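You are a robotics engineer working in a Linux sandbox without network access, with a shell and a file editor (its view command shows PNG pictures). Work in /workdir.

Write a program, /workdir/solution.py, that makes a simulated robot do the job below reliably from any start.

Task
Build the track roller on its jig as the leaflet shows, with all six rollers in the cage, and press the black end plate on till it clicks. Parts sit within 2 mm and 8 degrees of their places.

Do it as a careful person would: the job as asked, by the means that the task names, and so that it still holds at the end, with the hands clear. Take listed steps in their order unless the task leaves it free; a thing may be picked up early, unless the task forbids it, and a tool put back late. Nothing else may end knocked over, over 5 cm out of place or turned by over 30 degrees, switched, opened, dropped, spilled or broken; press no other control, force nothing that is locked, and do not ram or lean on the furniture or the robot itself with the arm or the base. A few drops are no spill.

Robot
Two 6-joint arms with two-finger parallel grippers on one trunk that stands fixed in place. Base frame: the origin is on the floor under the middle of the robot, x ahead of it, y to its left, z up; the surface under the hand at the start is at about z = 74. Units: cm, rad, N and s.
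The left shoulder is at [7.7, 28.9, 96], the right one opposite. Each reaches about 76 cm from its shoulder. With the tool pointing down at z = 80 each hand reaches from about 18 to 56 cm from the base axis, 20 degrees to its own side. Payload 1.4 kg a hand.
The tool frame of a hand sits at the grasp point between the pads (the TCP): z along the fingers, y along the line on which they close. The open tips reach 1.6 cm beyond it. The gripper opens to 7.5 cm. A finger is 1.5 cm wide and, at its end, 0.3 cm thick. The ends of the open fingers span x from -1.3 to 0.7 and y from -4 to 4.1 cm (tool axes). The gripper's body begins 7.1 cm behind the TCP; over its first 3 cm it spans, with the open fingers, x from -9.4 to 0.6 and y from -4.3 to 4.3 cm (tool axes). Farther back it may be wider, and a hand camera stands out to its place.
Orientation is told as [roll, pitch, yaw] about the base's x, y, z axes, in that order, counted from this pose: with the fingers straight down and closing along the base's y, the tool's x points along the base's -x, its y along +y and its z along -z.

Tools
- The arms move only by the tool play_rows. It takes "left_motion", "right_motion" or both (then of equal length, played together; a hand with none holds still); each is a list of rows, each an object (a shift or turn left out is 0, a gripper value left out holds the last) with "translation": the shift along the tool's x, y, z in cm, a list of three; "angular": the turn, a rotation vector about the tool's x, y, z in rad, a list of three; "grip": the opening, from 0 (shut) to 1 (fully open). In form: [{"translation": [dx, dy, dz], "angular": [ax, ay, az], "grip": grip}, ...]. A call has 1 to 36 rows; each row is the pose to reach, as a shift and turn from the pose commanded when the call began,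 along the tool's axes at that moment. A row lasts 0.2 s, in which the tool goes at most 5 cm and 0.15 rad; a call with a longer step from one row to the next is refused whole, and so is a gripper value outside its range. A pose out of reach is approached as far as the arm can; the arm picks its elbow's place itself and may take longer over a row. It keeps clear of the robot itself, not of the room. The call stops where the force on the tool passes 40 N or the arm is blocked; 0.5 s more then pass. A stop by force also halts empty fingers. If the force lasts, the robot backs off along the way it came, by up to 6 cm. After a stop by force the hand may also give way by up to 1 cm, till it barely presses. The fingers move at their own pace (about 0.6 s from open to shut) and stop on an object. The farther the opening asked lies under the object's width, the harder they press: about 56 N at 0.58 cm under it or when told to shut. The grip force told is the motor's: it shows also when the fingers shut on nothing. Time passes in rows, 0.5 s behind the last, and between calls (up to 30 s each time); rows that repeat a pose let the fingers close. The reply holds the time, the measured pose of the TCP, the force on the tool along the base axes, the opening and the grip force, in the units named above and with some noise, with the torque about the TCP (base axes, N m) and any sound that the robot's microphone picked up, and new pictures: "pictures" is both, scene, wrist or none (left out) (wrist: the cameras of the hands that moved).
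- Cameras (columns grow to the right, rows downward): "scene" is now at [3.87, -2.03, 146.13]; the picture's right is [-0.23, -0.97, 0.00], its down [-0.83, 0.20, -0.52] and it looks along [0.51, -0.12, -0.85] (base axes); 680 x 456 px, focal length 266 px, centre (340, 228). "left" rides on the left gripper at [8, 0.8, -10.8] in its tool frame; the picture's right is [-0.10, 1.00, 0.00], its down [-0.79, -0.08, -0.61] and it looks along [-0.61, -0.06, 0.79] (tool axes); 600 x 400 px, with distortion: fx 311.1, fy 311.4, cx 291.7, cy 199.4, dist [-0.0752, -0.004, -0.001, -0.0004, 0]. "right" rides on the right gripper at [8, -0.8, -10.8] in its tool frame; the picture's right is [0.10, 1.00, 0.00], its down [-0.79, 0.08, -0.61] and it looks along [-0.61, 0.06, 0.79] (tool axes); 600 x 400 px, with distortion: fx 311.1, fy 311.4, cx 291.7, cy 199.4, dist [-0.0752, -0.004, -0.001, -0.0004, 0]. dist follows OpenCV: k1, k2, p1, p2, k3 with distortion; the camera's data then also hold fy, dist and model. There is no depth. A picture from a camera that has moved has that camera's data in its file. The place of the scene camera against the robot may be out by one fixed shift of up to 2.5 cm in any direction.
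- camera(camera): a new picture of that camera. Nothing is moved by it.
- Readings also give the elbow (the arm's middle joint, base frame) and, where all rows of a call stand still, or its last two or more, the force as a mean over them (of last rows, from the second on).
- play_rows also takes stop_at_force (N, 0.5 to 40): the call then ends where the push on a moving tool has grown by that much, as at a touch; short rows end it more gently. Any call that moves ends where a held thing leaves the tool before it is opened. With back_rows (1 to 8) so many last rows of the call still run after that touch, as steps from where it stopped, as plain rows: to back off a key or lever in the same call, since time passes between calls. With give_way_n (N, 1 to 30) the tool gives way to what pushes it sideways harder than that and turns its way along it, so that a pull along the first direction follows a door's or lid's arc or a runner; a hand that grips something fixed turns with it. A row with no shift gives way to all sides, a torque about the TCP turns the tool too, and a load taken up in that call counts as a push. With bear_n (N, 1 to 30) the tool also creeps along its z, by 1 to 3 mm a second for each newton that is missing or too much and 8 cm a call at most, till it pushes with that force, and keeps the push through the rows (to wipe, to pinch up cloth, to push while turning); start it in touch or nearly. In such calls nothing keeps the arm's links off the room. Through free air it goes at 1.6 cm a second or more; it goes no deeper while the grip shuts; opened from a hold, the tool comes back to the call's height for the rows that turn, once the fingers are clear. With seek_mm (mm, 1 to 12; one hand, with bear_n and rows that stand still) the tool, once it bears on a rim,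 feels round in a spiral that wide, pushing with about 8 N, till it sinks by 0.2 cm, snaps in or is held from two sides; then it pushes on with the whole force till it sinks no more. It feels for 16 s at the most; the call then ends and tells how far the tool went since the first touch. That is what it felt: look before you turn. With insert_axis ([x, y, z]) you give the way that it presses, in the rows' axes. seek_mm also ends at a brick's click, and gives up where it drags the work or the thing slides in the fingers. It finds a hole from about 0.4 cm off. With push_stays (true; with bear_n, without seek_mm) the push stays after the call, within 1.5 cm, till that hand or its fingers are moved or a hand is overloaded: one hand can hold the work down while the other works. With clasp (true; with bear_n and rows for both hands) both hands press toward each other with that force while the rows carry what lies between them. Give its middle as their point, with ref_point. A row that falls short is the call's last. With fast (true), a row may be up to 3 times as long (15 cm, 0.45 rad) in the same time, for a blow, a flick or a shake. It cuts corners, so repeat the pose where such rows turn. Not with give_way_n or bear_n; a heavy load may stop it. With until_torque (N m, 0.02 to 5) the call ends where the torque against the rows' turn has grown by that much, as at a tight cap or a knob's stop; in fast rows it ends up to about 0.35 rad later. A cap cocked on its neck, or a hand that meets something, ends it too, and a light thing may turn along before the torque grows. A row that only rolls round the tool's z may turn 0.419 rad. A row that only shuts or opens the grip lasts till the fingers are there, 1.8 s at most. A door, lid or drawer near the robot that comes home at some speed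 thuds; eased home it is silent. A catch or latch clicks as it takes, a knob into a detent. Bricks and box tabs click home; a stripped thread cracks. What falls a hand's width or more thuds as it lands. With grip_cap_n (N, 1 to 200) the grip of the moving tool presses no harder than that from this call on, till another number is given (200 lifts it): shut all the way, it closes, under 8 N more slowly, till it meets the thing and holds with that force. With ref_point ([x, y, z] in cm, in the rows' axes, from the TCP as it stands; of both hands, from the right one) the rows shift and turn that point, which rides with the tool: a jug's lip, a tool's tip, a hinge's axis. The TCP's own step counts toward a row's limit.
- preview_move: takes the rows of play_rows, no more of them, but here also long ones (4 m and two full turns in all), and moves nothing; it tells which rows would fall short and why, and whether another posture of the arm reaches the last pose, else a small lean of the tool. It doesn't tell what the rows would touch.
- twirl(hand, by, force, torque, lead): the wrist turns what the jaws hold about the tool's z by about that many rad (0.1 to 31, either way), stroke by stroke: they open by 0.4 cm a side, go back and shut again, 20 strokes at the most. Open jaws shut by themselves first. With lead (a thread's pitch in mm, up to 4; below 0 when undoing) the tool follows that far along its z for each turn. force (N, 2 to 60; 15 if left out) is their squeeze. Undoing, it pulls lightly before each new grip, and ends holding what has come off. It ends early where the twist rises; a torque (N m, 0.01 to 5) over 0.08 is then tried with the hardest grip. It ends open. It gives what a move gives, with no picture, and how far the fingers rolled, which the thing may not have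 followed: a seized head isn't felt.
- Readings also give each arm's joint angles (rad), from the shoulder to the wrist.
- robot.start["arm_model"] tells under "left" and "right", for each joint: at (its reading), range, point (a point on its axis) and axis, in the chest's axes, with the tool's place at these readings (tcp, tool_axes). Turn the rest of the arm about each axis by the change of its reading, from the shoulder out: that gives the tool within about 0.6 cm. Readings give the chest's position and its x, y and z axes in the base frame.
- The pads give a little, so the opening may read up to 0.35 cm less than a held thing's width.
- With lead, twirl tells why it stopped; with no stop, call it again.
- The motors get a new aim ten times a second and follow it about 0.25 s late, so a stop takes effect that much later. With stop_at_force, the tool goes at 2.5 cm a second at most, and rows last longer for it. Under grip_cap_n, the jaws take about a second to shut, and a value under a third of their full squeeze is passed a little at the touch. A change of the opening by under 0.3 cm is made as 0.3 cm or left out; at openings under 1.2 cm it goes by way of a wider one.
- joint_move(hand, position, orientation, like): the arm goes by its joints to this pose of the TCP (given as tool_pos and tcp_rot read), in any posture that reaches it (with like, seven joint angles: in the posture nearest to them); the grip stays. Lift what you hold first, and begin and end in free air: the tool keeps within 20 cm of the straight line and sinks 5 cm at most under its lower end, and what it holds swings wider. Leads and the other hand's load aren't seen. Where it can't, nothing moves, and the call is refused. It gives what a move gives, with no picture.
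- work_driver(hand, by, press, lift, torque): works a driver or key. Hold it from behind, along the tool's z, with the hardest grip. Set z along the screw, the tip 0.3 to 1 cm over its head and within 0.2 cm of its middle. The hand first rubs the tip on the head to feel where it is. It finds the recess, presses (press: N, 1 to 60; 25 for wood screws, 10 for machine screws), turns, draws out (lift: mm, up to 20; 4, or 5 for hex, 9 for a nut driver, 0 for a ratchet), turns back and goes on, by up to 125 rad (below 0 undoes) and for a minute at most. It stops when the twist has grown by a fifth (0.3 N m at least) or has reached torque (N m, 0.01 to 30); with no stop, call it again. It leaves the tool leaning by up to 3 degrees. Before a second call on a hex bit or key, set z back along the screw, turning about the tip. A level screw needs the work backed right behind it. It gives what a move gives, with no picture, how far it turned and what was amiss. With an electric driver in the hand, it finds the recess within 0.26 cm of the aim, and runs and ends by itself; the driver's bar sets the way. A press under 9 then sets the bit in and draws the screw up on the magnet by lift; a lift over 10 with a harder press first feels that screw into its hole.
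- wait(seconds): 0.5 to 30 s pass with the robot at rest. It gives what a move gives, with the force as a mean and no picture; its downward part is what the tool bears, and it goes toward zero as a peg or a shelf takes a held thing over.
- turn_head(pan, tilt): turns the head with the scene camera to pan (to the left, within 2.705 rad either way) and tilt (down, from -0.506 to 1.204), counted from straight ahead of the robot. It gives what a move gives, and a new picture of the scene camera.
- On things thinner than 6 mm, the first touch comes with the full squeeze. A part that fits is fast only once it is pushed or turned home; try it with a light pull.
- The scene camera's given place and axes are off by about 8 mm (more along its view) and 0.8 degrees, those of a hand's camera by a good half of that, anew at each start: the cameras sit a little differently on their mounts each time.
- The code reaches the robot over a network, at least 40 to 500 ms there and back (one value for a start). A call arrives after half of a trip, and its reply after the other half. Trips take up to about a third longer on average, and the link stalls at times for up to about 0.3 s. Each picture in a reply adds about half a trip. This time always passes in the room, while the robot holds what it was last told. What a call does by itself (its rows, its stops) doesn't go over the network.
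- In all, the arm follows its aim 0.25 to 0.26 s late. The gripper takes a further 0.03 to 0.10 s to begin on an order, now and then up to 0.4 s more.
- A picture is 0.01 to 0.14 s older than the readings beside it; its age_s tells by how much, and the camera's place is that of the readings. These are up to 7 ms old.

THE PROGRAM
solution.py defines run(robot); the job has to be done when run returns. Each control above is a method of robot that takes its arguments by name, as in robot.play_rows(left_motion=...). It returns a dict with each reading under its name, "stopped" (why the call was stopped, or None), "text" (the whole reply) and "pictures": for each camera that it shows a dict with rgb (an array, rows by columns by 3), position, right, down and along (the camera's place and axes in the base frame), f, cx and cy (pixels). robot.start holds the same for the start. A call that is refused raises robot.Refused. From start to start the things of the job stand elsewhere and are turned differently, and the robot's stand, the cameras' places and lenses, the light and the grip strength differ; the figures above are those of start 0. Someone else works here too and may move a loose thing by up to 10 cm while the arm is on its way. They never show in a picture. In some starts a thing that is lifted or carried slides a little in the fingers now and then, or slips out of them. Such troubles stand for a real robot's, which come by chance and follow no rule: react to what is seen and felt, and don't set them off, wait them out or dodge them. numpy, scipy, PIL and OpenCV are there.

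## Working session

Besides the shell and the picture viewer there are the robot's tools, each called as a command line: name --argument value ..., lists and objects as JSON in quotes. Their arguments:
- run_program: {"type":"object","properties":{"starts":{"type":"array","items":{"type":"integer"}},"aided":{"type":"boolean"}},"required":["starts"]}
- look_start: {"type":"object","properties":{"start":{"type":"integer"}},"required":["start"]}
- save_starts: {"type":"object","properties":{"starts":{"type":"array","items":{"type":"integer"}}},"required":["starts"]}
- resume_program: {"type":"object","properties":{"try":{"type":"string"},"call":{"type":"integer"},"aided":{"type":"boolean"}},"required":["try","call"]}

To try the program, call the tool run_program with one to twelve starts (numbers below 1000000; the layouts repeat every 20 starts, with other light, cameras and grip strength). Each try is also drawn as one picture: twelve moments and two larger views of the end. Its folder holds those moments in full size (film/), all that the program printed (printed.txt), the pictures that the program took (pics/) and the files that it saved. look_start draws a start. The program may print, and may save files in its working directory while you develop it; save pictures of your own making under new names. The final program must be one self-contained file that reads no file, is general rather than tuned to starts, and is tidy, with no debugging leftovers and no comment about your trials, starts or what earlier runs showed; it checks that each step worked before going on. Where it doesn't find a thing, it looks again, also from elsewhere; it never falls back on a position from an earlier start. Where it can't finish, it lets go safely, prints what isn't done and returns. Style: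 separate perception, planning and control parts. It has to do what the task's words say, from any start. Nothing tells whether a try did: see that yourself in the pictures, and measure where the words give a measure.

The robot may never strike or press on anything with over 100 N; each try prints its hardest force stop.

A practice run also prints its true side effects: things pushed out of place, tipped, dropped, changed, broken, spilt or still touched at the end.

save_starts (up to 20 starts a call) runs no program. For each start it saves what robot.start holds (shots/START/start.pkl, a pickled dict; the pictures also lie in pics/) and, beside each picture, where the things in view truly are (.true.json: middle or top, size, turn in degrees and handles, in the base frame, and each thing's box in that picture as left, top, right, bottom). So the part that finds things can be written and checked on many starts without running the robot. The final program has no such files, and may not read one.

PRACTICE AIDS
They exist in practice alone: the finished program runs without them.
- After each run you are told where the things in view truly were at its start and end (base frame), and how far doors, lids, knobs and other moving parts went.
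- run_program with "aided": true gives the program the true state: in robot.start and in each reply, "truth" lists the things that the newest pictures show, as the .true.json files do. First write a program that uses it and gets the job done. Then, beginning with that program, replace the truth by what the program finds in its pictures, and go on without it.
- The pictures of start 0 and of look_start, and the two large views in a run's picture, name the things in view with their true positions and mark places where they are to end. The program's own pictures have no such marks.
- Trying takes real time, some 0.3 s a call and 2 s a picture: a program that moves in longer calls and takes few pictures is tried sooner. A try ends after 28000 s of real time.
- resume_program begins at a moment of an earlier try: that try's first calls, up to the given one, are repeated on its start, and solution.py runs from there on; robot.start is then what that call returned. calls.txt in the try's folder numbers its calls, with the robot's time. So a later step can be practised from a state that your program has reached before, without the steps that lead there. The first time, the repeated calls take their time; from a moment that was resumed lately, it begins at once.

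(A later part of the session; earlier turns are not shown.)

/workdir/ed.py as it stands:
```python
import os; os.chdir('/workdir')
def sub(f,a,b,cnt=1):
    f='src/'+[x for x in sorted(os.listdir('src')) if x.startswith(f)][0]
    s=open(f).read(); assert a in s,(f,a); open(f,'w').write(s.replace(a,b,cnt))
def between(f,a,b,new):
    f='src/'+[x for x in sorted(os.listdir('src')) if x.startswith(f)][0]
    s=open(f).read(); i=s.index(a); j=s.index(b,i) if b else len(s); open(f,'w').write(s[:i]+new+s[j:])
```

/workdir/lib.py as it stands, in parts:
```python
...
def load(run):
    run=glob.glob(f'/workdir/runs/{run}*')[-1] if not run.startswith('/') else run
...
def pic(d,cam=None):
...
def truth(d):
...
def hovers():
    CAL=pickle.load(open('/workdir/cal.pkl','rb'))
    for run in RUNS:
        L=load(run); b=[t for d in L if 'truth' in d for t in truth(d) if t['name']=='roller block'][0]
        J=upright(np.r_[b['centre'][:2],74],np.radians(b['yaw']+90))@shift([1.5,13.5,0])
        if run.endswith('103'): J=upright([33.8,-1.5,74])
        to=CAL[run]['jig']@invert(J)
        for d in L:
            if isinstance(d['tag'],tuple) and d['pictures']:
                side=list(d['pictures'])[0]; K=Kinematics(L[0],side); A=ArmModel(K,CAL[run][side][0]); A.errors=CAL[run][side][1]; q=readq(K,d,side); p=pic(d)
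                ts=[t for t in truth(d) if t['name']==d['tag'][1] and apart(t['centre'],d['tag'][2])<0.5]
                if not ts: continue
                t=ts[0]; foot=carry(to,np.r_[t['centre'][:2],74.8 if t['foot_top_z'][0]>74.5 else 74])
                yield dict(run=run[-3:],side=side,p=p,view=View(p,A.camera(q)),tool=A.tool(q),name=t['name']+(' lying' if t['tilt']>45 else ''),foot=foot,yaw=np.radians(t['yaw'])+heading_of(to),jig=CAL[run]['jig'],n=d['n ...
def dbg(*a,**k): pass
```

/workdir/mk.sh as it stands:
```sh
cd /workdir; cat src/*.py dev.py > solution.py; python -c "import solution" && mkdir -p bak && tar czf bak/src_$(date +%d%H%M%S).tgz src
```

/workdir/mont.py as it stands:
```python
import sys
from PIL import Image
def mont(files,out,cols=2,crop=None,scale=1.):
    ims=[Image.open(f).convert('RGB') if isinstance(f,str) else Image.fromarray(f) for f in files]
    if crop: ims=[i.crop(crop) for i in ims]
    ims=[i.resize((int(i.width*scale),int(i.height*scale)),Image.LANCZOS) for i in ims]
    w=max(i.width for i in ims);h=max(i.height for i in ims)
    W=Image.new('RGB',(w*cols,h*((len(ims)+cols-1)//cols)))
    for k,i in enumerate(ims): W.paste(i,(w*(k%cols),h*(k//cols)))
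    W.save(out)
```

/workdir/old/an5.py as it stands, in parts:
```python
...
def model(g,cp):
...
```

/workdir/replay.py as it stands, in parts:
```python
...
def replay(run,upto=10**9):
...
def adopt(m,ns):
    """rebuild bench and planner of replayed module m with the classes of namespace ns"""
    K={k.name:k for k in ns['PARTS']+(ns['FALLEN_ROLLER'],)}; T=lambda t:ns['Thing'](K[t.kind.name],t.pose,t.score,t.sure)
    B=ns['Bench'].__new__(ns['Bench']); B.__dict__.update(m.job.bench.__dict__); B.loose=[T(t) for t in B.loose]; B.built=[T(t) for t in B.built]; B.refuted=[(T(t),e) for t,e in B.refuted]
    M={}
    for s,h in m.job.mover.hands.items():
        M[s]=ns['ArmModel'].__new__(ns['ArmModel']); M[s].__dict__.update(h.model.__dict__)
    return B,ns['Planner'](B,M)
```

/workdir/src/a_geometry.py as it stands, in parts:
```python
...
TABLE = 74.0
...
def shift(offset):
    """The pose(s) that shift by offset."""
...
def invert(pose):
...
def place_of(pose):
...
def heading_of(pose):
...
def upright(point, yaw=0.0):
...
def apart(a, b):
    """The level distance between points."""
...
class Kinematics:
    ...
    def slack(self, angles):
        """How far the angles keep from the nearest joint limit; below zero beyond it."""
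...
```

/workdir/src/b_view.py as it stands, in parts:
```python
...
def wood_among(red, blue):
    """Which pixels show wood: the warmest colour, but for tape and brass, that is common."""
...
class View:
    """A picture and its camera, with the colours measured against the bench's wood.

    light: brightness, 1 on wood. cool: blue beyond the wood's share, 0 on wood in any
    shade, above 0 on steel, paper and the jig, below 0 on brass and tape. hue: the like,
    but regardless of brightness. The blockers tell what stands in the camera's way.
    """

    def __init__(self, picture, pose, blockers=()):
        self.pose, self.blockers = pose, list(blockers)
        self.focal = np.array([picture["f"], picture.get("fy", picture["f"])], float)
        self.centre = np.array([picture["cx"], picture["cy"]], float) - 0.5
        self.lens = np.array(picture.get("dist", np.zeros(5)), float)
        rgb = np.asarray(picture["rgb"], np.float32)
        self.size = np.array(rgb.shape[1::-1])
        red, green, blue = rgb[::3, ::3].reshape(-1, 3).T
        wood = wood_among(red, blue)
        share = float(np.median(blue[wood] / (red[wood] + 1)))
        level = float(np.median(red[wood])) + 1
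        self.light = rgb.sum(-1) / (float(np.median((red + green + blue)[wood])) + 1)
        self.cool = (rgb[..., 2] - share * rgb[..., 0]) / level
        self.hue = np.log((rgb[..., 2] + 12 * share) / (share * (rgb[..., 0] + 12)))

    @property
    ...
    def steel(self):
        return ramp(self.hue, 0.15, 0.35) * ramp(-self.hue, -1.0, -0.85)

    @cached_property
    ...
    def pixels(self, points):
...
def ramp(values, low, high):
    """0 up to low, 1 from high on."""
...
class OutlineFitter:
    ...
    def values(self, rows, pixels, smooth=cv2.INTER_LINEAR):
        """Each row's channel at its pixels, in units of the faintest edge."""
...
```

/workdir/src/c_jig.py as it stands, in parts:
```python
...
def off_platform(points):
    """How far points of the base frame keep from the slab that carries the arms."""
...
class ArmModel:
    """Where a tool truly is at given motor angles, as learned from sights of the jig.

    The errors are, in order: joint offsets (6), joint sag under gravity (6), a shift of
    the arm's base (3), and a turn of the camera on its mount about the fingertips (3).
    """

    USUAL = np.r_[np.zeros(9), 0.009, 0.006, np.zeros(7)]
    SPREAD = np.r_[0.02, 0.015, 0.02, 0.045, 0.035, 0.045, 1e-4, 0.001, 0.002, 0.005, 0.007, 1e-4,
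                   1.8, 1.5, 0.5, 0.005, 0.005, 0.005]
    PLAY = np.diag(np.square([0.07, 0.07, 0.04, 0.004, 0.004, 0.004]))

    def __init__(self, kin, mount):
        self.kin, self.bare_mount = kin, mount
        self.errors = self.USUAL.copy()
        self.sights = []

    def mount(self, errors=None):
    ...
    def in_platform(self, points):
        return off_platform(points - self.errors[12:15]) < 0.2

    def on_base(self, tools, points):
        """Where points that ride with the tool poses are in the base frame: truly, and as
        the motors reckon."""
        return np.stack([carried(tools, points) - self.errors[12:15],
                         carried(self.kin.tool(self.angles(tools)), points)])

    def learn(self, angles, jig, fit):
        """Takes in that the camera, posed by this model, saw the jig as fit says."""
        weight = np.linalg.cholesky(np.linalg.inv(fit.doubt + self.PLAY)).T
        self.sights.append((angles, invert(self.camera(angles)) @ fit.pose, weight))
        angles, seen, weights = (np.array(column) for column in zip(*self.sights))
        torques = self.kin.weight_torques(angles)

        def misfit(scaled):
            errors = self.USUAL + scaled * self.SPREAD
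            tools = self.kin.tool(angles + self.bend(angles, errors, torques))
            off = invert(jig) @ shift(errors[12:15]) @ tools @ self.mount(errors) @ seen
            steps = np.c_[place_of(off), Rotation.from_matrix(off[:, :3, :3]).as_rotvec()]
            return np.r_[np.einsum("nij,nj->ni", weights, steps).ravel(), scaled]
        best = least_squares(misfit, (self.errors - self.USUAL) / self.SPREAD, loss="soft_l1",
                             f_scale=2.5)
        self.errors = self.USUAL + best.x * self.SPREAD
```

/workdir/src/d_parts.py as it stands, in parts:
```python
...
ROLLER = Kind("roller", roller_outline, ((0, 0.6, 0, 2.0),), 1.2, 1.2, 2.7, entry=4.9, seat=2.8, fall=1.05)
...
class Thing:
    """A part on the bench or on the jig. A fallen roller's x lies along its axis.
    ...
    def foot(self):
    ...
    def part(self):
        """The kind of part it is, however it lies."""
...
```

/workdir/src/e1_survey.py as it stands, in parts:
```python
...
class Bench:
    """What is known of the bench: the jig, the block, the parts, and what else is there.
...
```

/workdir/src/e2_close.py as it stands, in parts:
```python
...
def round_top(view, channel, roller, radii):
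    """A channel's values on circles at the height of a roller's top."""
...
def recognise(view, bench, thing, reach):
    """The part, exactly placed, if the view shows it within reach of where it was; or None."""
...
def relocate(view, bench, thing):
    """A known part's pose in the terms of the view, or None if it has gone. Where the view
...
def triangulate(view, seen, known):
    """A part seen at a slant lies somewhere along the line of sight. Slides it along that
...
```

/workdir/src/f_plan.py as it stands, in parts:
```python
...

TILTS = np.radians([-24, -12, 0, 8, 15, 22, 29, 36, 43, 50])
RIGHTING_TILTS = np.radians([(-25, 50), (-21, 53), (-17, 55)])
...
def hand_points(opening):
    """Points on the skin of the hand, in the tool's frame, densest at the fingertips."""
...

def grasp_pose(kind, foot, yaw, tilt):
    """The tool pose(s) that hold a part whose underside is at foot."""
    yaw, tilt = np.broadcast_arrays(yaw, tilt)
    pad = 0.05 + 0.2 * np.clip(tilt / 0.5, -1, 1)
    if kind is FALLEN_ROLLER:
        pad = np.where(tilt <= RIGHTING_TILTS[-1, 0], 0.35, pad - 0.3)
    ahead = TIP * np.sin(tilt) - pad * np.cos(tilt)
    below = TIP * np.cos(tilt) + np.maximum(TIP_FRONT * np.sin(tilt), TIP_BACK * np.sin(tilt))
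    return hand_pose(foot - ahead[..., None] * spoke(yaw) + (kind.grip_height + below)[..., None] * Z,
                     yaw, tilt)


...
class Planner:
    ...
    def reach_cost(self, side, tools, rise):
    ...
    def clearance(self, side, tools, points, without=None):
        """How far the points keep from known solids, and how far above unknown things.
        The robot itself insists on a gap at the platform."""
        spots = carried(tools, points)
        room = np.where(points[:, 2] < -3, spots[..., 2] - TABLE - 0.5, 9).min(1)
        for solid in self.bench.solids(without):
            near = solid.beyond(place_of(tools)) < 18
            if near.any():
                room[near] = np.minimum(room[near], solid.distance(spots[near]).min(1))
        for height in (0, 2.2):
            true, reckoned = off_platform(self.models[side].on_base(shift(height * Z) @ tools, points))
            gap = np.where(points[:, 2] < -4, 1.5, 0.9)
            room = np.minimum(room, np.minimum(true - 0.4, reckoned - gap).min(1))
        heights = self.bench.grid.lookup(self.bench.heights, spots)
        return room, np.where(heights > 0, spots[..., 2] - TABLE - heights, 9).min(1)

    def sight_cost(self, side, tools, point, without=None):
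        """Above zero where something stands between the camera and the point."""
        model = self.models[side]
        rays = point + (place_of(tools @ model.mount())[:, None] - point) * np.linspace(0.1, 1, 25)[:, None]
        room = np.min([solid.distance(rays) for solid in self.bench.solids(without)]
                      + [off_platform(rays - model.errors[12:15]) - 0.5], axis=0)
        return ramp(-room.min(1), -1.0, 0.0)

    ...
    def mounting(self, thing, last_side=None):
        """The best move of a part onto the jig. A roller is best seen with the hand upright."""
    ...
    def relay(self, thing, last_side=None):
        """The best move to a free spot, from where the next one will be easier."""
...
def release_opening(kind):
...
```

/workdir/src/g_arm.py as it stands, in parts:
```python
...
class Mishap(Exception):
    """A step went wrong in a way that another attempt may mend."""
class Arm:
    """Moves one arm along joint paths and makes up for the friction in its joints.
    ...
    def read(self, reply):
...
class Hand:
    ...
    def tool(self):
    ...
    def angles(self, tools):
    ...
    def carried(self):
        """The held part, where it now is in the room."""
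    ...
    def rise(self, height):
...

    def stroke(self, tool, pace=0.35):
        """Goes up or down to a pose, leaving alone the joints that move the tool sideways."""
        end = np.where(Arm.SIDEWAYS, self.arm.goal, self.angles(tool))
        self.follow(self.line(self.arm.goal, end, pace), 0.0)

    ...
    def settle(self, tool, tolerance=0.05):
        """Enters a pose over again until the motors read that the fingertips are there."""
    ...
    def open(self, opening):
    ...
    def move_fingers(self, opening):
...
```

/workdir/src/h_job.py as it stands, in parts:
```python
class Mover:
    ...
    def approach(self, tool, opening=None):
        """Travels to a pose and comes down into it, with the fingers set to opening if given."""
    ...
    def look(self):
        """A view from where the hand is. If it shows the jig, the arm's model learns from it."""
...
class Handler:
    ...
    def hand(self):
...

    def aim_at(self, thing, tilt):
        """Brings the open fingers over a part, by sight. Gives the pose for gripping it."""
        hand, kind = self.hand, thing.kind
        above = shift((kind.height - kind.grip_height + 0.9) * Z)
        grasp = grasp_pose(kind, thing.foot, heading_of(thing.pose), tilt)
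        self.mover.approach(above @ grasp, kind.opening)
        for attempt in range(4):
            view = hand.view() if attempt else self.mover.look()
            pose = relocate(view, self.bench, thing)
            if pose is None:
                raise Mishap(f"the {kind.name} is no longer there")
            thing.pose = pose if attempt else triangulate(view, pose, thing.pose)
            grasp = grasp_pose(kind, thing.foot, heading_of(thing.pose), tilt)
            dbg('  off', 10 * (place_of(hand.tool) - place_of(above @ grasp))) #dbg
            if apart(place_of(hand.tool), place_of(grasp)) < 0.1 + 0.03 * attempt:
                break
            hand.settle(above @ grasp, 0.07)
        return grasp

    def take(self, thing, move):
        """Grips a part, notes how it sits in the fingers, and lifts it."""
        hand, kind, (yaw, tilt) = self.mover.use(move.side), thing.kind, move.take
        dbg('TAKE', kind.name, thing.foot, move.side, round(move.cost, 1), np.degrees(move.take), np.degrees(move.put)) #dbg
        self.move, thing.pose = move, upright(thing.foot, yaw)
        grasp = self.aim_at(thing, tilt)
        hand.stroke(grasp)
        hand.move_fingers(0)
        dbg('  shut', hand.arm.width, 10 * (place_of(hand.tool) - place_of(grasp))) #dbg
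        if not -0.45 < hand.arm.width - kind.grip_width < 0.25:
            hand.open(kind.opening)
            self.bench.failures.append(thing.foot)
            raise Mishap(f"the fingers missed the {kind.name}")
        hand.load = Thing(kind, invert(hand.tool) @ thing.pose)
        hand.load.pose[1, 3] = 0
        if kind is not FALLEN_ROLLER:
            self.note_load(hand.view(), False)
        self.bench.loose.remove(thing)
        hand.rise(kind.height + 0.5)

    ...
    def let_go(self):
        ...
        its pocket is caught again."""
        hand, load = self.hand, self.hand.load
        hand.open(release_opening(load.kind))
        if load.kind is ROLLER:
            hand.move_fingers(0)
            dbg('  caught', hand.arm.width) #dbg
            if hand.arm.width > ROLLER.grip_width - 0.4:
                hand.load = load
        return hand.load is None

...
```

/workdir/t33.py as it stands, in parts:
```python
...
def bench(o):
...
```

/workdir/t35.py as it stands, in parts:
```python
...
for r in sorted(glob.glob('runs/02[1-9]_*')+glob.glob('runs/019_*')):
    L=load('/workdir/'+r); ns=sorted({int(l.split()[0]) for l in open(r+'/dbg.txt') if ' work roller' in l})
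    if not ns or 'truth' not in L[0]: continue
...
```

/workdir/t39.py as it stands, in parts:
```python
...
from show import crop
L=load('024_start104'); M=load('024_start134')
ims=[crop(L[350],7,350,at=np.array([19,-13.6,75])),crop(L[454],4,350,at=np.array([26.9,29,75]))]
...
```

View /workdir/a.png

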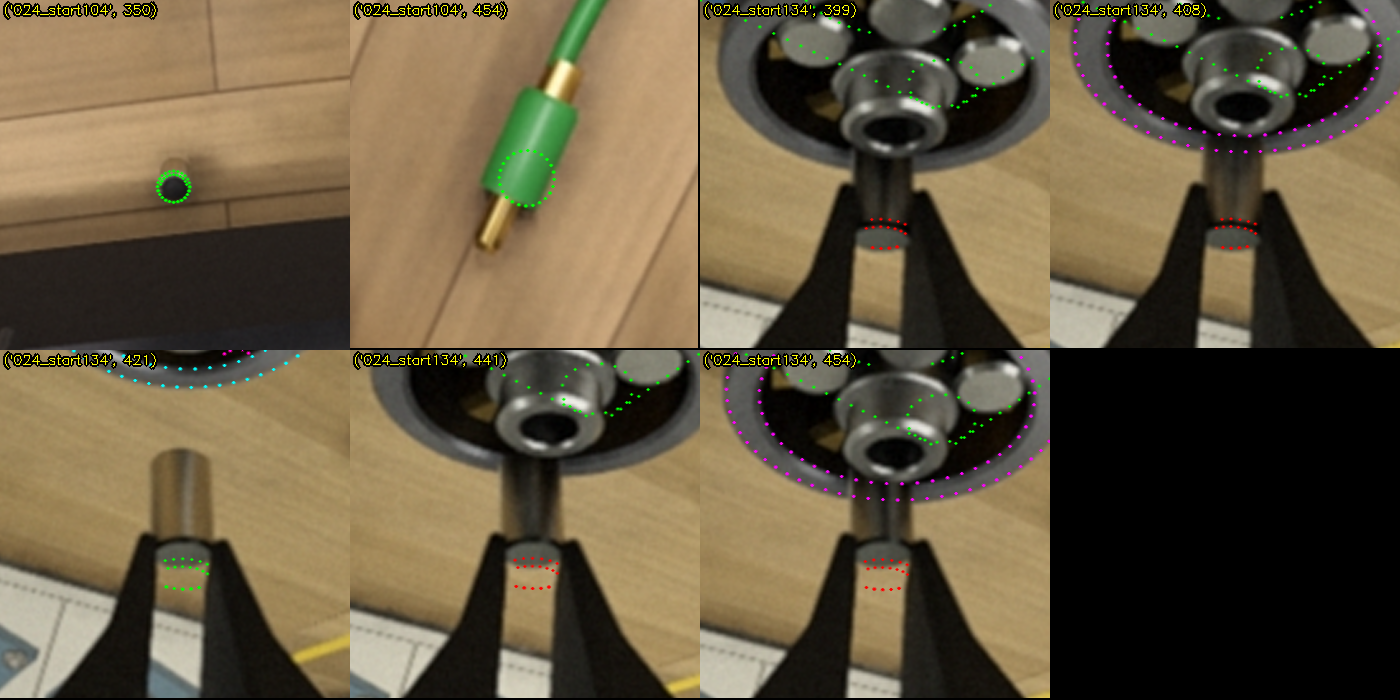

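```bash
cd /workdir && cat > t40.py <<'E'
from lib import *
from replay import *
m=replay('024_start104',350); B,P=adopt(m,globals()); pickle.dump((B.__dict__,{s:M.__dict__ for s,M in P.models.items()}),open('/tmp/x.pkl','wb')) if 0 else 0
t=[t for t in B.loose if t.sure and t.foot[0]<20][0]; print(t.foot,[M.errors[12:15] for M in P.models.values()])
yaws=np.radians(np.arange(0,360,10))
for side in P.models:
    for tilt in (-36,-30,-24,-12,0,8,15,22,29,36,43,50):
        T=grasp_pose(ROLLER,t.foot,yaws,np.radians(tilt)); r=np.isfinite(P.reach_cost(side,T,6)); r2=np.isfinite(P.reach_cost(side,T,2.5)); c=P.clearance(side,T,hand_points(2.7),t)[0]
        print(side[0],'%3d'%tilt,''.join('#' if a and b>0.12 else '+' if a2 and b>0.12 else 'r' if a else 'c' if b>0.12 else '.' for a,a2,b in zip(r,r2,c)),np.round(c[r2].max(),2) if r2.any() else '')
E
python t40.py
```

```text
[ 18.95 -13.49  74.  ] [array([ 4.54,  0.14, -0.18]), array([2.8 , 0.59, 0.08])]
r -36 rrrrrrrrrrrrrrrrrrrrr.......rrrrrrrr -0.89
r -30 rrrrrrrrrrrrrrrrrrrrr........rrrrrrr -0.95
r -24 rrrrrrrrrrrrrrrrrrrrr........rrrrrrr -1.18
r -12 rrrrrrrrrrrrrrrrrrrrr........rrrrrrr -1.73
r   0 rrrrrrrrrrrrrrrrrrrr..........rrrrrr -2.71
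r   8 rrrrrrrrrrrrrrrrrrr............rrrrr -3.79
r  15 rrrrrrrrrrrrrrrrrr.............rrrrr -4.07
r  22 rrrrrrrrrrrrrrrrr...............rrrr -3.91
r  29 rrrrrrrrrrrrrrrrr................rrr -3.65
r  36 rrr.......rrrrrr..................rr -3.52
r  43 rrr........rrrr....................r -3.41
r  50 rrr........rrr.....................r -3.43
l -36 .rrrrr..........rrrrr............... -0.3
l -30 .rrrrr..........rrrrr............... -0.3
l -24 rrrrrr..........rrrrrr.............. -0.5
l -12 rrrrr............rrrrrr............r -0.75
l   0 rrrrr............rrrrrrrrrrrrrrrrrrr -1.92
l   8 rrrrr............rrrrrrrrrrrrrrrrrrr -3.08
l  15 rrrrr.............rrrrrrrrrrrrrrrrrr -3.77
l  22 rrrr..............rrrrrrrrrrrrrrrrrr -3.69
l  29 rrrr..............rrrrrrrrrrrrrrrrrr -3.19
l  36 rrr................rrrrrrrrrrrrrrrrr -2.67
l  43 rrr................rrrrrrrrrrrrrrrrr -2.28
l  50 rr..................rrrrrrrrrrrrrrrr -1.75
```

```bash
cd /workdir && cat > t41.py <<'E'
from lib import *
from replay import *
R=[]
for r in sorted(glob.glob('runs/02[34]_*')+glob.glob('runs/022_start11*')):
    L=load('/workdir/'+r); ns=[int(l.split()[0]) for l in open(r+'/dbg.txt') if 'calibrated left' in l]
    if not ns: continue
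    m=replay(r[5:],ns[0]); blk=[t for dd in L[:80] if 'truth' in dd for t in truth(dd) if t['name']=='roller block'][0]
    J=upright(np.r_[blk['centre'][:2],74],np.radians(blk['yaw']+90))@shift([1.5,13.5,0])
    if r.endswith('103'): J=upright([33.8,-1.5,74])
    true=m.job.bench.axis-place_of(J); row=[]
    for h in m.job.mover.hands.values():
        M=h.model; q=np.array([s[0] for s in M.sights]); d=np.mean([place_of(M.tool(x))-place_of(M.kin.tool(x)) for x in q],0)
        row+=[M.errors[12]-true[0],d[0]-true[0],M.errors[14],d[2]]
    R.append(row); print(r[5:],np.round(true[:2],1),np.round(row,1),flush=True)
R=np.array(R); print(R.mean(0),R.std(0),(R[:,0]+R[:,4]).std()/2,(R[:,1]+R[:,5]).std()/2)
E
python t41.py
```

```text
022_start110 [0.1 0.6] [ 1.6  0.5 -0.  -0.2 -0.8 -0.2  0.   0.2]
022_start112 [ 0.7 -0.8] [ 0.9  0.5 -0.4 -0.4  0.2  0.1  0.1  0.2]
022_start113 [-0.6  1.1] [ 0.3  0.5  0.  -0.2  1.6  0.4 -0.2 -0.3]
022_start114 [-0.4 -0.4] [ 0.9  0.3  0.  -0.2  1.   0.2 -0.2 -0.2]
022_start119 [ 1.3 -0.3] [ 1.5  0.4  0.  -0.1 -2.6 -0.9  0.1  0.6]
023_start101 [-1.8  1.2] [ 1.   0.4 -0.  -0.1 -0.6 -0.4 -0.2  0.2]
023_start103 [ 2.4 -0.9] [-0.2  0.2  0.1 -0.1 -0.9 -0.7  0.1  0.1]
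023_start108 [-0.5 -0.4] [-0.7 -0.1  0.3  0.1  1.4  0.2  0.  -0.2]
023_start109 [ 2.6 -0.9] [ 1.2  0.3 -0.2 -0.3 -1.1 -0.3  0.1  0.5]
023_start111 [-0.1  0.9] [ 0.2  0.3  0.  -0.1 -0.8 -0.1  0.1  0.2]
023_start115 [1.2 1.4] [-1.7 -0.6  0.2  0.4 -0.2 -0.1  0.2  0.1]
023_start116 [-2.  -1.2] [ 0.   0.1  0.1  0.  -0.5 -0.4  0.   0.1]
023_start118 [ 1.9 -1.3] [-0.2 -0.   0.3  0.1  0.8  0.4 -0.2 -0.5]
024_start103 [ 2.4 -0.9] [-0.3  0.2  0.1 -0.1 -0.8 -0.7  0.1  0.1]
024_start104 [2.5 0.3] [ 1.8  0.5 -0.1 -0.1  0.2 -0.   0.1 -0.1]
024_start109 [ 2.6 -0.8] [ 1.2  0.3 -0.2 -0.3 -1.2 -0.4  0.1  0.5]
024_start115 [1.2 1.3] [-1.8 -0.6  0.1  0.4 -0.1 -0.1  0.2  0.1]
024_start128 [-0.5  1.1] [-0.3 -0.1  0.2  0.1  0.9  0.2 -0.  -0.2]
024_start134 [-1.6 -0.4] [ 1.   0.4  0.  -0.2  0.8  0.1 -0.3 -0.1]
[ 0.33  0.19  0.05 -0.06 -0.15 -0.15 -0.    0.06] [1.   0.33 0.17 0.2  1.03 0.36 0.14 0.28] 0.6066195610681474 0.2327731796294165
```

```bash
cd /workdir && python - <<'E'
from ed import *
sub('c_','''    the arm's base (3), and a turn of the camera on its mount about the fingertips (3).
''','''    the arm's base (3), and a turn of the camera on its mount about the fingertips (3).
    origin: where the base frame lies in the room, going by the tool's readings.
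''')
sub('c_','''        self.sights = []
''','''        self.sights, self.origin = [], np.zeros(3)
''')
sub('c_','off_platform(points - self.errors[12:15])','off_platform(points - self.origin)')
sub('c_','carried(tools, points) - self.errors[12:15]','carried(tools, points) - self.origin')
sub('c_','''        self.errors = self.USUAL + best.x * self.SPREAD
''','''        self.errors = self.USUAL + best.x * self.SPREAD
        self.origin = place_of(self.tool(angles) - self.kin.tool(angles)).mean(0)
''')
sub('f_','rays - model.errors[12:15]','rays - model.origin')
sub('h_','''        hand, load = self.hand, self.hand.load
        hand.open(release_opening(load.kind))
        if load.kind is ROLLER:
            hand.move_fingers(0)
            dbg('  caught', hand.arm.width) #dbg
            if hand.arm.width > ROLLER.grip_width - 0.4:
                hand.load = load
''','''        hand, part = self.hand, self.hand.carried
        hand.open(release_opening(part.kind))
        if part.kind is ROLLER:
            hand.rise(0.35)
            hand.move_fingers(0)
            dbg('  caught', hand.arm.width, 10 * (place_of(hand.tool)[2] - TABLE)) #dbg
            if hand.arm.width > ROLLER.grip_width - 0.4:
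                hand.load = Thing(ROLLER, invert(hand.tool) @ part.pose)
''')
s=open('replay.py').read()
s=s.replace("M[s].__dict__.update(h.model.__dict__)","M[s].__dict__.update(h.model.__dict__); q=np.array([x[0] for x in M[s].sights]); M[s].origin=(M[s].tool(q)-M[s].kin.tool(q))[:,:3,3].mean(0)")
open('replay.py','w').write(s)
E
cat >> t40.py <<'E'
print([M.origin for M in P.models.values()])
mv=P.mounting(t); print(mv.cost,mv.side,mv.take and np.degrees(mv.take)); mv=P.relay(t); print(mv.cost,mv.side,mv.take and np.degrees(mv.take))
E
python t40.py | grep -v "^[rl]  *[1-5][0-9] "
cat > t42.py <<'E'
from lib import *
D=pickle.load(open('rl.pkl','rb')); R=[]
for o in D[::2]:
    if o['lab']!='up': continue
    d=o['d']; p=pic(d); v=View(p,d['pose']); rgb=p['rgb'].astype(np.float32); 
    B=Bench.__new__(Bench); B.jig=o['jig']; B.block=None; B.built=[]
    t=recognise(v,B,Thing(ROLLER,upright(o['foot'])),2.0)
    if t is None: continue
    s=rgb[::3,::3].reshape(-1,3); w=np.median(s[wood_among(s[:,0],s[:,2])],0); c=np.array([round_top(v,np.ascontiguousarray(rgb[...,k]),t.pose,(0.1,0.3)).mean() for k in range(3)])
    l=np.log((c+12*w/w[0])/(w+12*w/w[0])); R.append((l[1]-(l[0]+l[2])/2,l[2]-l[0]))
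print(np.percentile(R,[0,5,50,95,100],axis=0).T)
d=load('024_start104')[454]; p=pic(d); v=View(p,d['pose']); rgb=p['rgb'].astype(float); u=v.pixels(np.array([26.9,29,76])).astype(int); c=rgb[u[1],u[0]]; s=rgb[::3,::3].reshape(-1,3); w=np.median(s[wood_among(s[:,0],s[:,2])],0); l=np.log((c+12*w/w[0])/(w+12*w/w[0])); print(l[1]-(l[0]+l[2])/2,l[2]-l[0])
E
python t42.py
```

```text
[ 18.95 -13.49  74.  ] [array([ 4.54,  0.14, -0.18]), array([2.8 , 0.59, 0.08])]
r -36 rrrrrrrrrrrrrrrrrrrrr.......rrrrrrrr -0.21
r -30 rrrrrrrrrrrrrrrrrrrrr........rrrrrrr -0.5
r -24 rrrrrrrrrrrrrrrrrrrrr........rrrrrrr -0.76
r -12 rrrrrrrrrrrrrrrrrrrrr........rrrrrrr -1.3
r   0 rrrrrrrrrrrrrrrrrrrr..........rrrrrr -2.71
r   8 rrrrrrrrrrrrrrrrrrr............rrrrr -3.79
l -36 .rrrrr..........rrrrr............... -0.3
l -30 .rrrrr..........rrrrr............... -0.3
l -24 rrrrrr..........rrrrrr.............. -0.5
l -12 rrrrr............rrrrrr............r -0.75
l   0 rrrrr............rrrrrrrrrrrrrrrrrrr -1.92
l   8 rrrrr............rrrrrrrrrrrrrrrrrrr -3.08
[array([ 3.3 , -1.32, -0.06]), array([ 2.55,  0.75, -0.08])]
inf None None
inf None None
[[-0.096 -0.087 -0.076 -0.057 -0.044]
 [ 0.314  0.395  0.452  0.509  0.535]]
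0.5273262947756924 0.5377893675271188
```

```bash
cd /workdir && cat > t43.py <<'E'
from lib import *
from replay import *
m=replay('024_start104',350); B,P=adopt(m,globals())
t=[t for t in B.loose if t.sure and t.foot[0]<20][0]; p=hand_points(2.7)
for side,yaw,tilt in (('right',0,-24),('right',10,-24),('right',350,-24),('right',0,-36),('left',10,-24),('left',0,-24),('left',180,-24),('left',180,-12),('left',180,0),('left',180,36),('left',180,50),('right',180,22),('right',180,29),('right',180,36),('right',180,50)):
    T=grasp_pose(ROLLER,t.foot,np.radians(yaw),np.radians(tilt))[None]; s=''
    for h in (0,2.2):
        a,b=off_platform(P.models[side].on_base(shift(h*Z)@T,p)); s+=' h%.1f true %.2f %s reck %.2f %s'%(h,a.min(),np.round(p[a.argmin()],1),b.min(),np.round(p[b.argmin()],1))
    print(side,yaw,tilt,'%.2f'%P.models[side].kin.slack(P.models[side].angles(T))[0],np.round(place_of(P.models[side].kin.tool(P.models[side].angles(T)))[0],1),s)
print(np.degrees(P.models['right'].kin.limits).round().T)
E
python t43.py
```

```text
right 0 -24 0.75 [ 16.3 -12.4  76.3]  h0.0 true 0.83 [ 0.6  1.4 -2.7] reck 1.07 [ 0.6  2.6 -2.7] h2.2 true 0.13 [ 0.6  1.4 -1.2] reck 0.14 [ 0.6  2.2 -1.2]
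right 10 -24 0.81 [ 16.2 -12.2  76.3]  h0.0 true 0.45 [ 0.6  2.6 -2.7] reck 0.47 [ 0.6  3.1 -3.8] h2.2 true -0.26 [ 0.6  2.2 -1.2] reck -0.06 [ 0.6  2.4 -2. ]
right 350 -24 0.68 [ 16.4 -12.6  76.4]  h0.0 true 0.45 [ 0.6 -2.6 -2.7] reck 0.64 [ 0.6 -3.1 -3.8] h2.2 true -0.26 [ 0.6 -2.2 -1.2] reck 0.11 [ 0.6 -1.4 -1.2]
right 0 -36 0.78 [ 16.5 -12.6  76. ]  h0.0 true 1.65 [ 0.6  1.4 -2. ] reck 1.93 [ 0.6  2.6 -2.7] h2.2 true 0.34 [ 0.6  1.4 -0.5] reck 0.69 [ 0.6  2.2 -1.2]
left 10 -24 0.45 [ 16.8 -14.1  77. ]  h0.0 true 1.08 [ 0.6  2.6 -2.7] reck 1.04 [ 0.6  2.6 -2.7] h2.2 true 0.29 [ 0.6  2.1 -0.5] reck 0.22 [ 0.6  2.1 -0.5]
left 0 -24 0.22 [ 16.8 -14.1  77. ]  h0.0 true 1.53 [ 0.6  1.4 -2.7] reck 1.31 [ 0.6 -2.6 -2.7] h2.2 true 0.62 [ 0.6  1.4 -0.5] reck 0.40 [ 0.6 -2.1 -0.5]
left 180 -24 0.48 [ 15.7 -14.5  76.8]  h0.0 true -2.21 [-3.  -4.4 -7.1] reck -2.33 [ 0.6  4.  -6. ] h2.2 true -2.63 [-1.4  1.4 -4.7] reck -2.74 [-1.4  1.4 -4.7]
left 180 -12 0.40 [ 15.9 -14.5  76.8]  h0.0 true -2.65 [-6.  -4.4 -7.1] reck -2.60 [-6.   4.4 -7.1] h2.2 true -2.62 [-5.4  1.4 -4.7] reck -2.57 [-5.4  3.4 -4.7]
left 180 0 0.32 [ 16.2 -14.6  76.8]  h0.0 true -2.62 [-9.4  1.4 -6. ] reck -2.71 [-3.4 -4.  -6. ] h2.2 true -2.62 [-6.4  1.4 -3.8] reck -2.70 [-3.6 -3.1 -3.8]
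left 180 36 -0.00 [ 17.  -14.5  76.9]  h0.0 true -1.71 [-6.4  1.4 -3.8] reck -1.78 [-6.4 -3.1 -3.8] h2.2 true -1.28 [-5.   1.4 -2.7] reck -1.34 [-5.  -2.6 -2.7]
left 180 50 -0.19 [ 17.3 -14.4  76.8]  h0.0 true 0.20 [-3.4  1.4 -1.2] reck 0.01 [-3.4  2.2 -1.2] h2.2 true 0.07 [-2.1  1.4  0.1] reck -0.14 [-2.1  1.9  0.1]
right 180 22 -0.14 [ 15.9 -11.8  76.9]  h0.0 true -2.59 [-6.4  1.4 -3.8] reck -2.71 [-6.4 -1.4 -3.8] h2.2 true -2.61 [-4.2  1.4 -2. ] reck -2.65 [-3.8  2.6 -2.7]
right 180 29 -0.26 [ 16.1 -12.   76.8]  h0.0 true -2.36 [-5.   1.4 -3.8] reck -2.62 [-6.4  3.1 -3.8] h2.2 true -2.52 [-4.2  1.4 -2. ] reck -2.74 [-4.2 -1.4 -2. ]
right 180 36 -0.38 [ 16.4 -12.1  76.5]  h0.0 true -2.00 [-5.   1.4 -2.7] reck -2.39 [-6.4  3.1 -3.8] h2.2 true -1.85 [-4.2  1.4 -2. ] reck -2.04 [-4.2 -2.4 -2. ]
right 180 50 -0.59 [ 16.7 -12.4  76.1]  h0.0 true -0.52 [-6.4  1.4 -3.8] reck -0.87 [-6.4 -3.1 -3.8] h2.2 true -0.62 [-2.7  1.4 -0.5] reck -0.73 [-3.4 -2.2 -1.2]
[[-148.  -88.   27.  -74.  -88. -118.]
 [ 173.  118.  161.  102.   88.  118.]]
```

```bash
cd /workdir && python - <<'E'
from ed import *
sub('f_','TILTS = np.radians([-24,','TILTS = np.radians([-33, -24,')
sub('f_','''def grasp_pose(''','''def way_up(tools):
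    """From where a hand comes down, for each cm of height: from straight above, or along
    its fingers if they lean far back, as they do to reach under something."""
    return np.where(tools[..., 2, :1] > 0.48, tools[..., :3, 2] / tools[..., 2, 2:3], Z)


def grasp_pose(''')
sub('f_','on_base(shift(height * Z) @ tools, points))','on_base(shift(height * way_up(tools)) @ tools, points))')
sub('g_','''    def stroke(self, tool, pace=0.35):
        """Goes up or down to a pose, leaving alone the joints that move the tool sideways."""
        end = np.where(Arm.SIDEWAYS, self.arm.goal, self.angles(tool))
''','''    def stroke(self, tool, pace=0.35, slant=0 * Z):
        """Goes down to a pose. The joints that move the tool sideways are left alone, but for
        making up the level offset slant."""
        end = self.angles(tool)
        end = np.where(Arm.SIDEWAYS, self.arm.goal + end - self.angles(shift(slant) @ tool), end)
''')
between('h_','    def aim_at(','    def take(','''    def aim_at(self, thing, tilt):
        """Brings the open fingers over a part, by sight. Gives the pose for gripping it, and
        the fingers' offset from there."""
        hand, kind = self.hand, thing.kind
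        grasp = grasp_pose(kind, thing.foot, heading_of(thing.pose), tilt)
        above = (kind.height - kind.grip_height + 0.9) * way_up(grasp)
        self.mover.approach(shift(above) @ grasp, kind.opening)
        for attempt in range(4):
            view = hand.view() if attempt else self.mover.look()
            pose = relocate(view, self.bench, thing)
            if pose is None:
                raise Mishap(f"the {kind.name} is no longer there")
            thing.pose = pose if attempt else triangulate(view, pose, thing.pose)
            grasp = grasp_pose(kind, thing.foot, heading_of(thing.pose), tilt)
            dbg('  off', 10 * (place_of(hand.tool) - place_of(grasp) - above)) #dbg
            if apart(place_of(hand.tool), place_of(grasp) + above) < 0.1 + 0.03 * attempt:
                break
            hand.settle(shift(above) @ grasp, 0.07)
        return grasp, above

''')
sub('h_','''        grasp = self.aim_at(thing, tilt)
        hand.stroke(grasp)
''','''        grasp, above = self.aim_at(thing, tilt)
        hand.stroke(grasp, slant=above * (1, 1, 0))
''')
sub('b_','''        self.light = rgb.sum(-1) / (float(np.median((red + green + blue)[wood])) + 1)
''','''        self.light = rgb.sum(-1) / (float(np.median((red + green + blue)[wood])) + 1)
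        green = np.log((rgb[..., 1] + 12) / np.sqrt((rgb[..., 0] + 12) * (rgb[..., 2] + 12)))
        self.green = green - np.median(green[::3, ::3].ravel()[wood])
''')
sub('b_','''        return ramp(self.hue, 0.15, 0.35) * ramp(-self.hue, -1.0, -0.85)
''','''        grey = ramp(-np.abs(ndimage.uniform_filter(self.green, 3) + 0.06), -0.3, -0.2)
        return ramp(self.hue, 0.15, 0.35) * ramp(-self.hue, -1.0, -0.85) * grey
''')
sub('b_','''    but regardless of brightness. The blockers''','''    but regardless of brightness. green: beyond the wood's share. The blockers''')
E
python t40.py | grep -v "^[rl]  *[1-5][0-9] "; python t32.py; python t36.py | grep -A4 seated
```

```text
[ 18.95 -13.49  74.  ] [array([ 4.54,  0.14, -0.18]), array([2.8 , 0.59, 0.08])]
r -36 r#rrrrrrrrrrrrrrrrrrr.......rrrrrrrr 0.29
r -30 #rrrrrrrrrrrrrrrrrrrr........rrrrrrr 0.45
r -24 rrrrrrrrrrrrrrrrrrrrr........rrrrrrr -0.76
r -12 rrrrrrrrrrrrrrrrrrrrr........rrrrrrr -1.3
r   0 rrrrrrrrrrrrrrrrrrrr..........rrrrrr -2.71
r   8 rrrrrrrrrrrrrrrrrrr............rrrrr -3.79
l -36 .##rrr..........rrrrr............... 0.57
l -30 +#rrrr..........rrrrr............... 0.74
l -24 rrrrrr..........rrrrrr.............. -0.5
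l -12 rrrrr............rrrrrr............r -0.75
l   0 rrrrr............rrrrrrrrrrrrrrrrrrr -1.92
l   8 rrrrr............rrrrrrrrrrrrrrrrrrr -3.08
[array([ 3.3 , -1.32, -0.06]), array([ 2.55,  0.75, -0.08])]
7.924048967971597 right [  0. -33.]
6.395821002627159 left [ 10. -33.]
Counter({('up', 'up'): 124, ('none', 'none'): 53, ('lying', 'lying'): 17, ('lying', 'up'): 3, ('none', 'lying'): 1})
[] []
seated 486
   sup [0.438 0.5   0.562 0.708 0.872 0.936 0.979]
   relstd [0.001 0.002 0.011 0.029 0.067 0.118 0.22 ]
   mirror [0.933 0.996 1.    1.    1.    1.    1.   ]
   steel [0.814 0.992 1.    1.    1.    1.    1.   ]
```

```bash
cd /workdir && sh mk.sh
```

```text
(no output)
```

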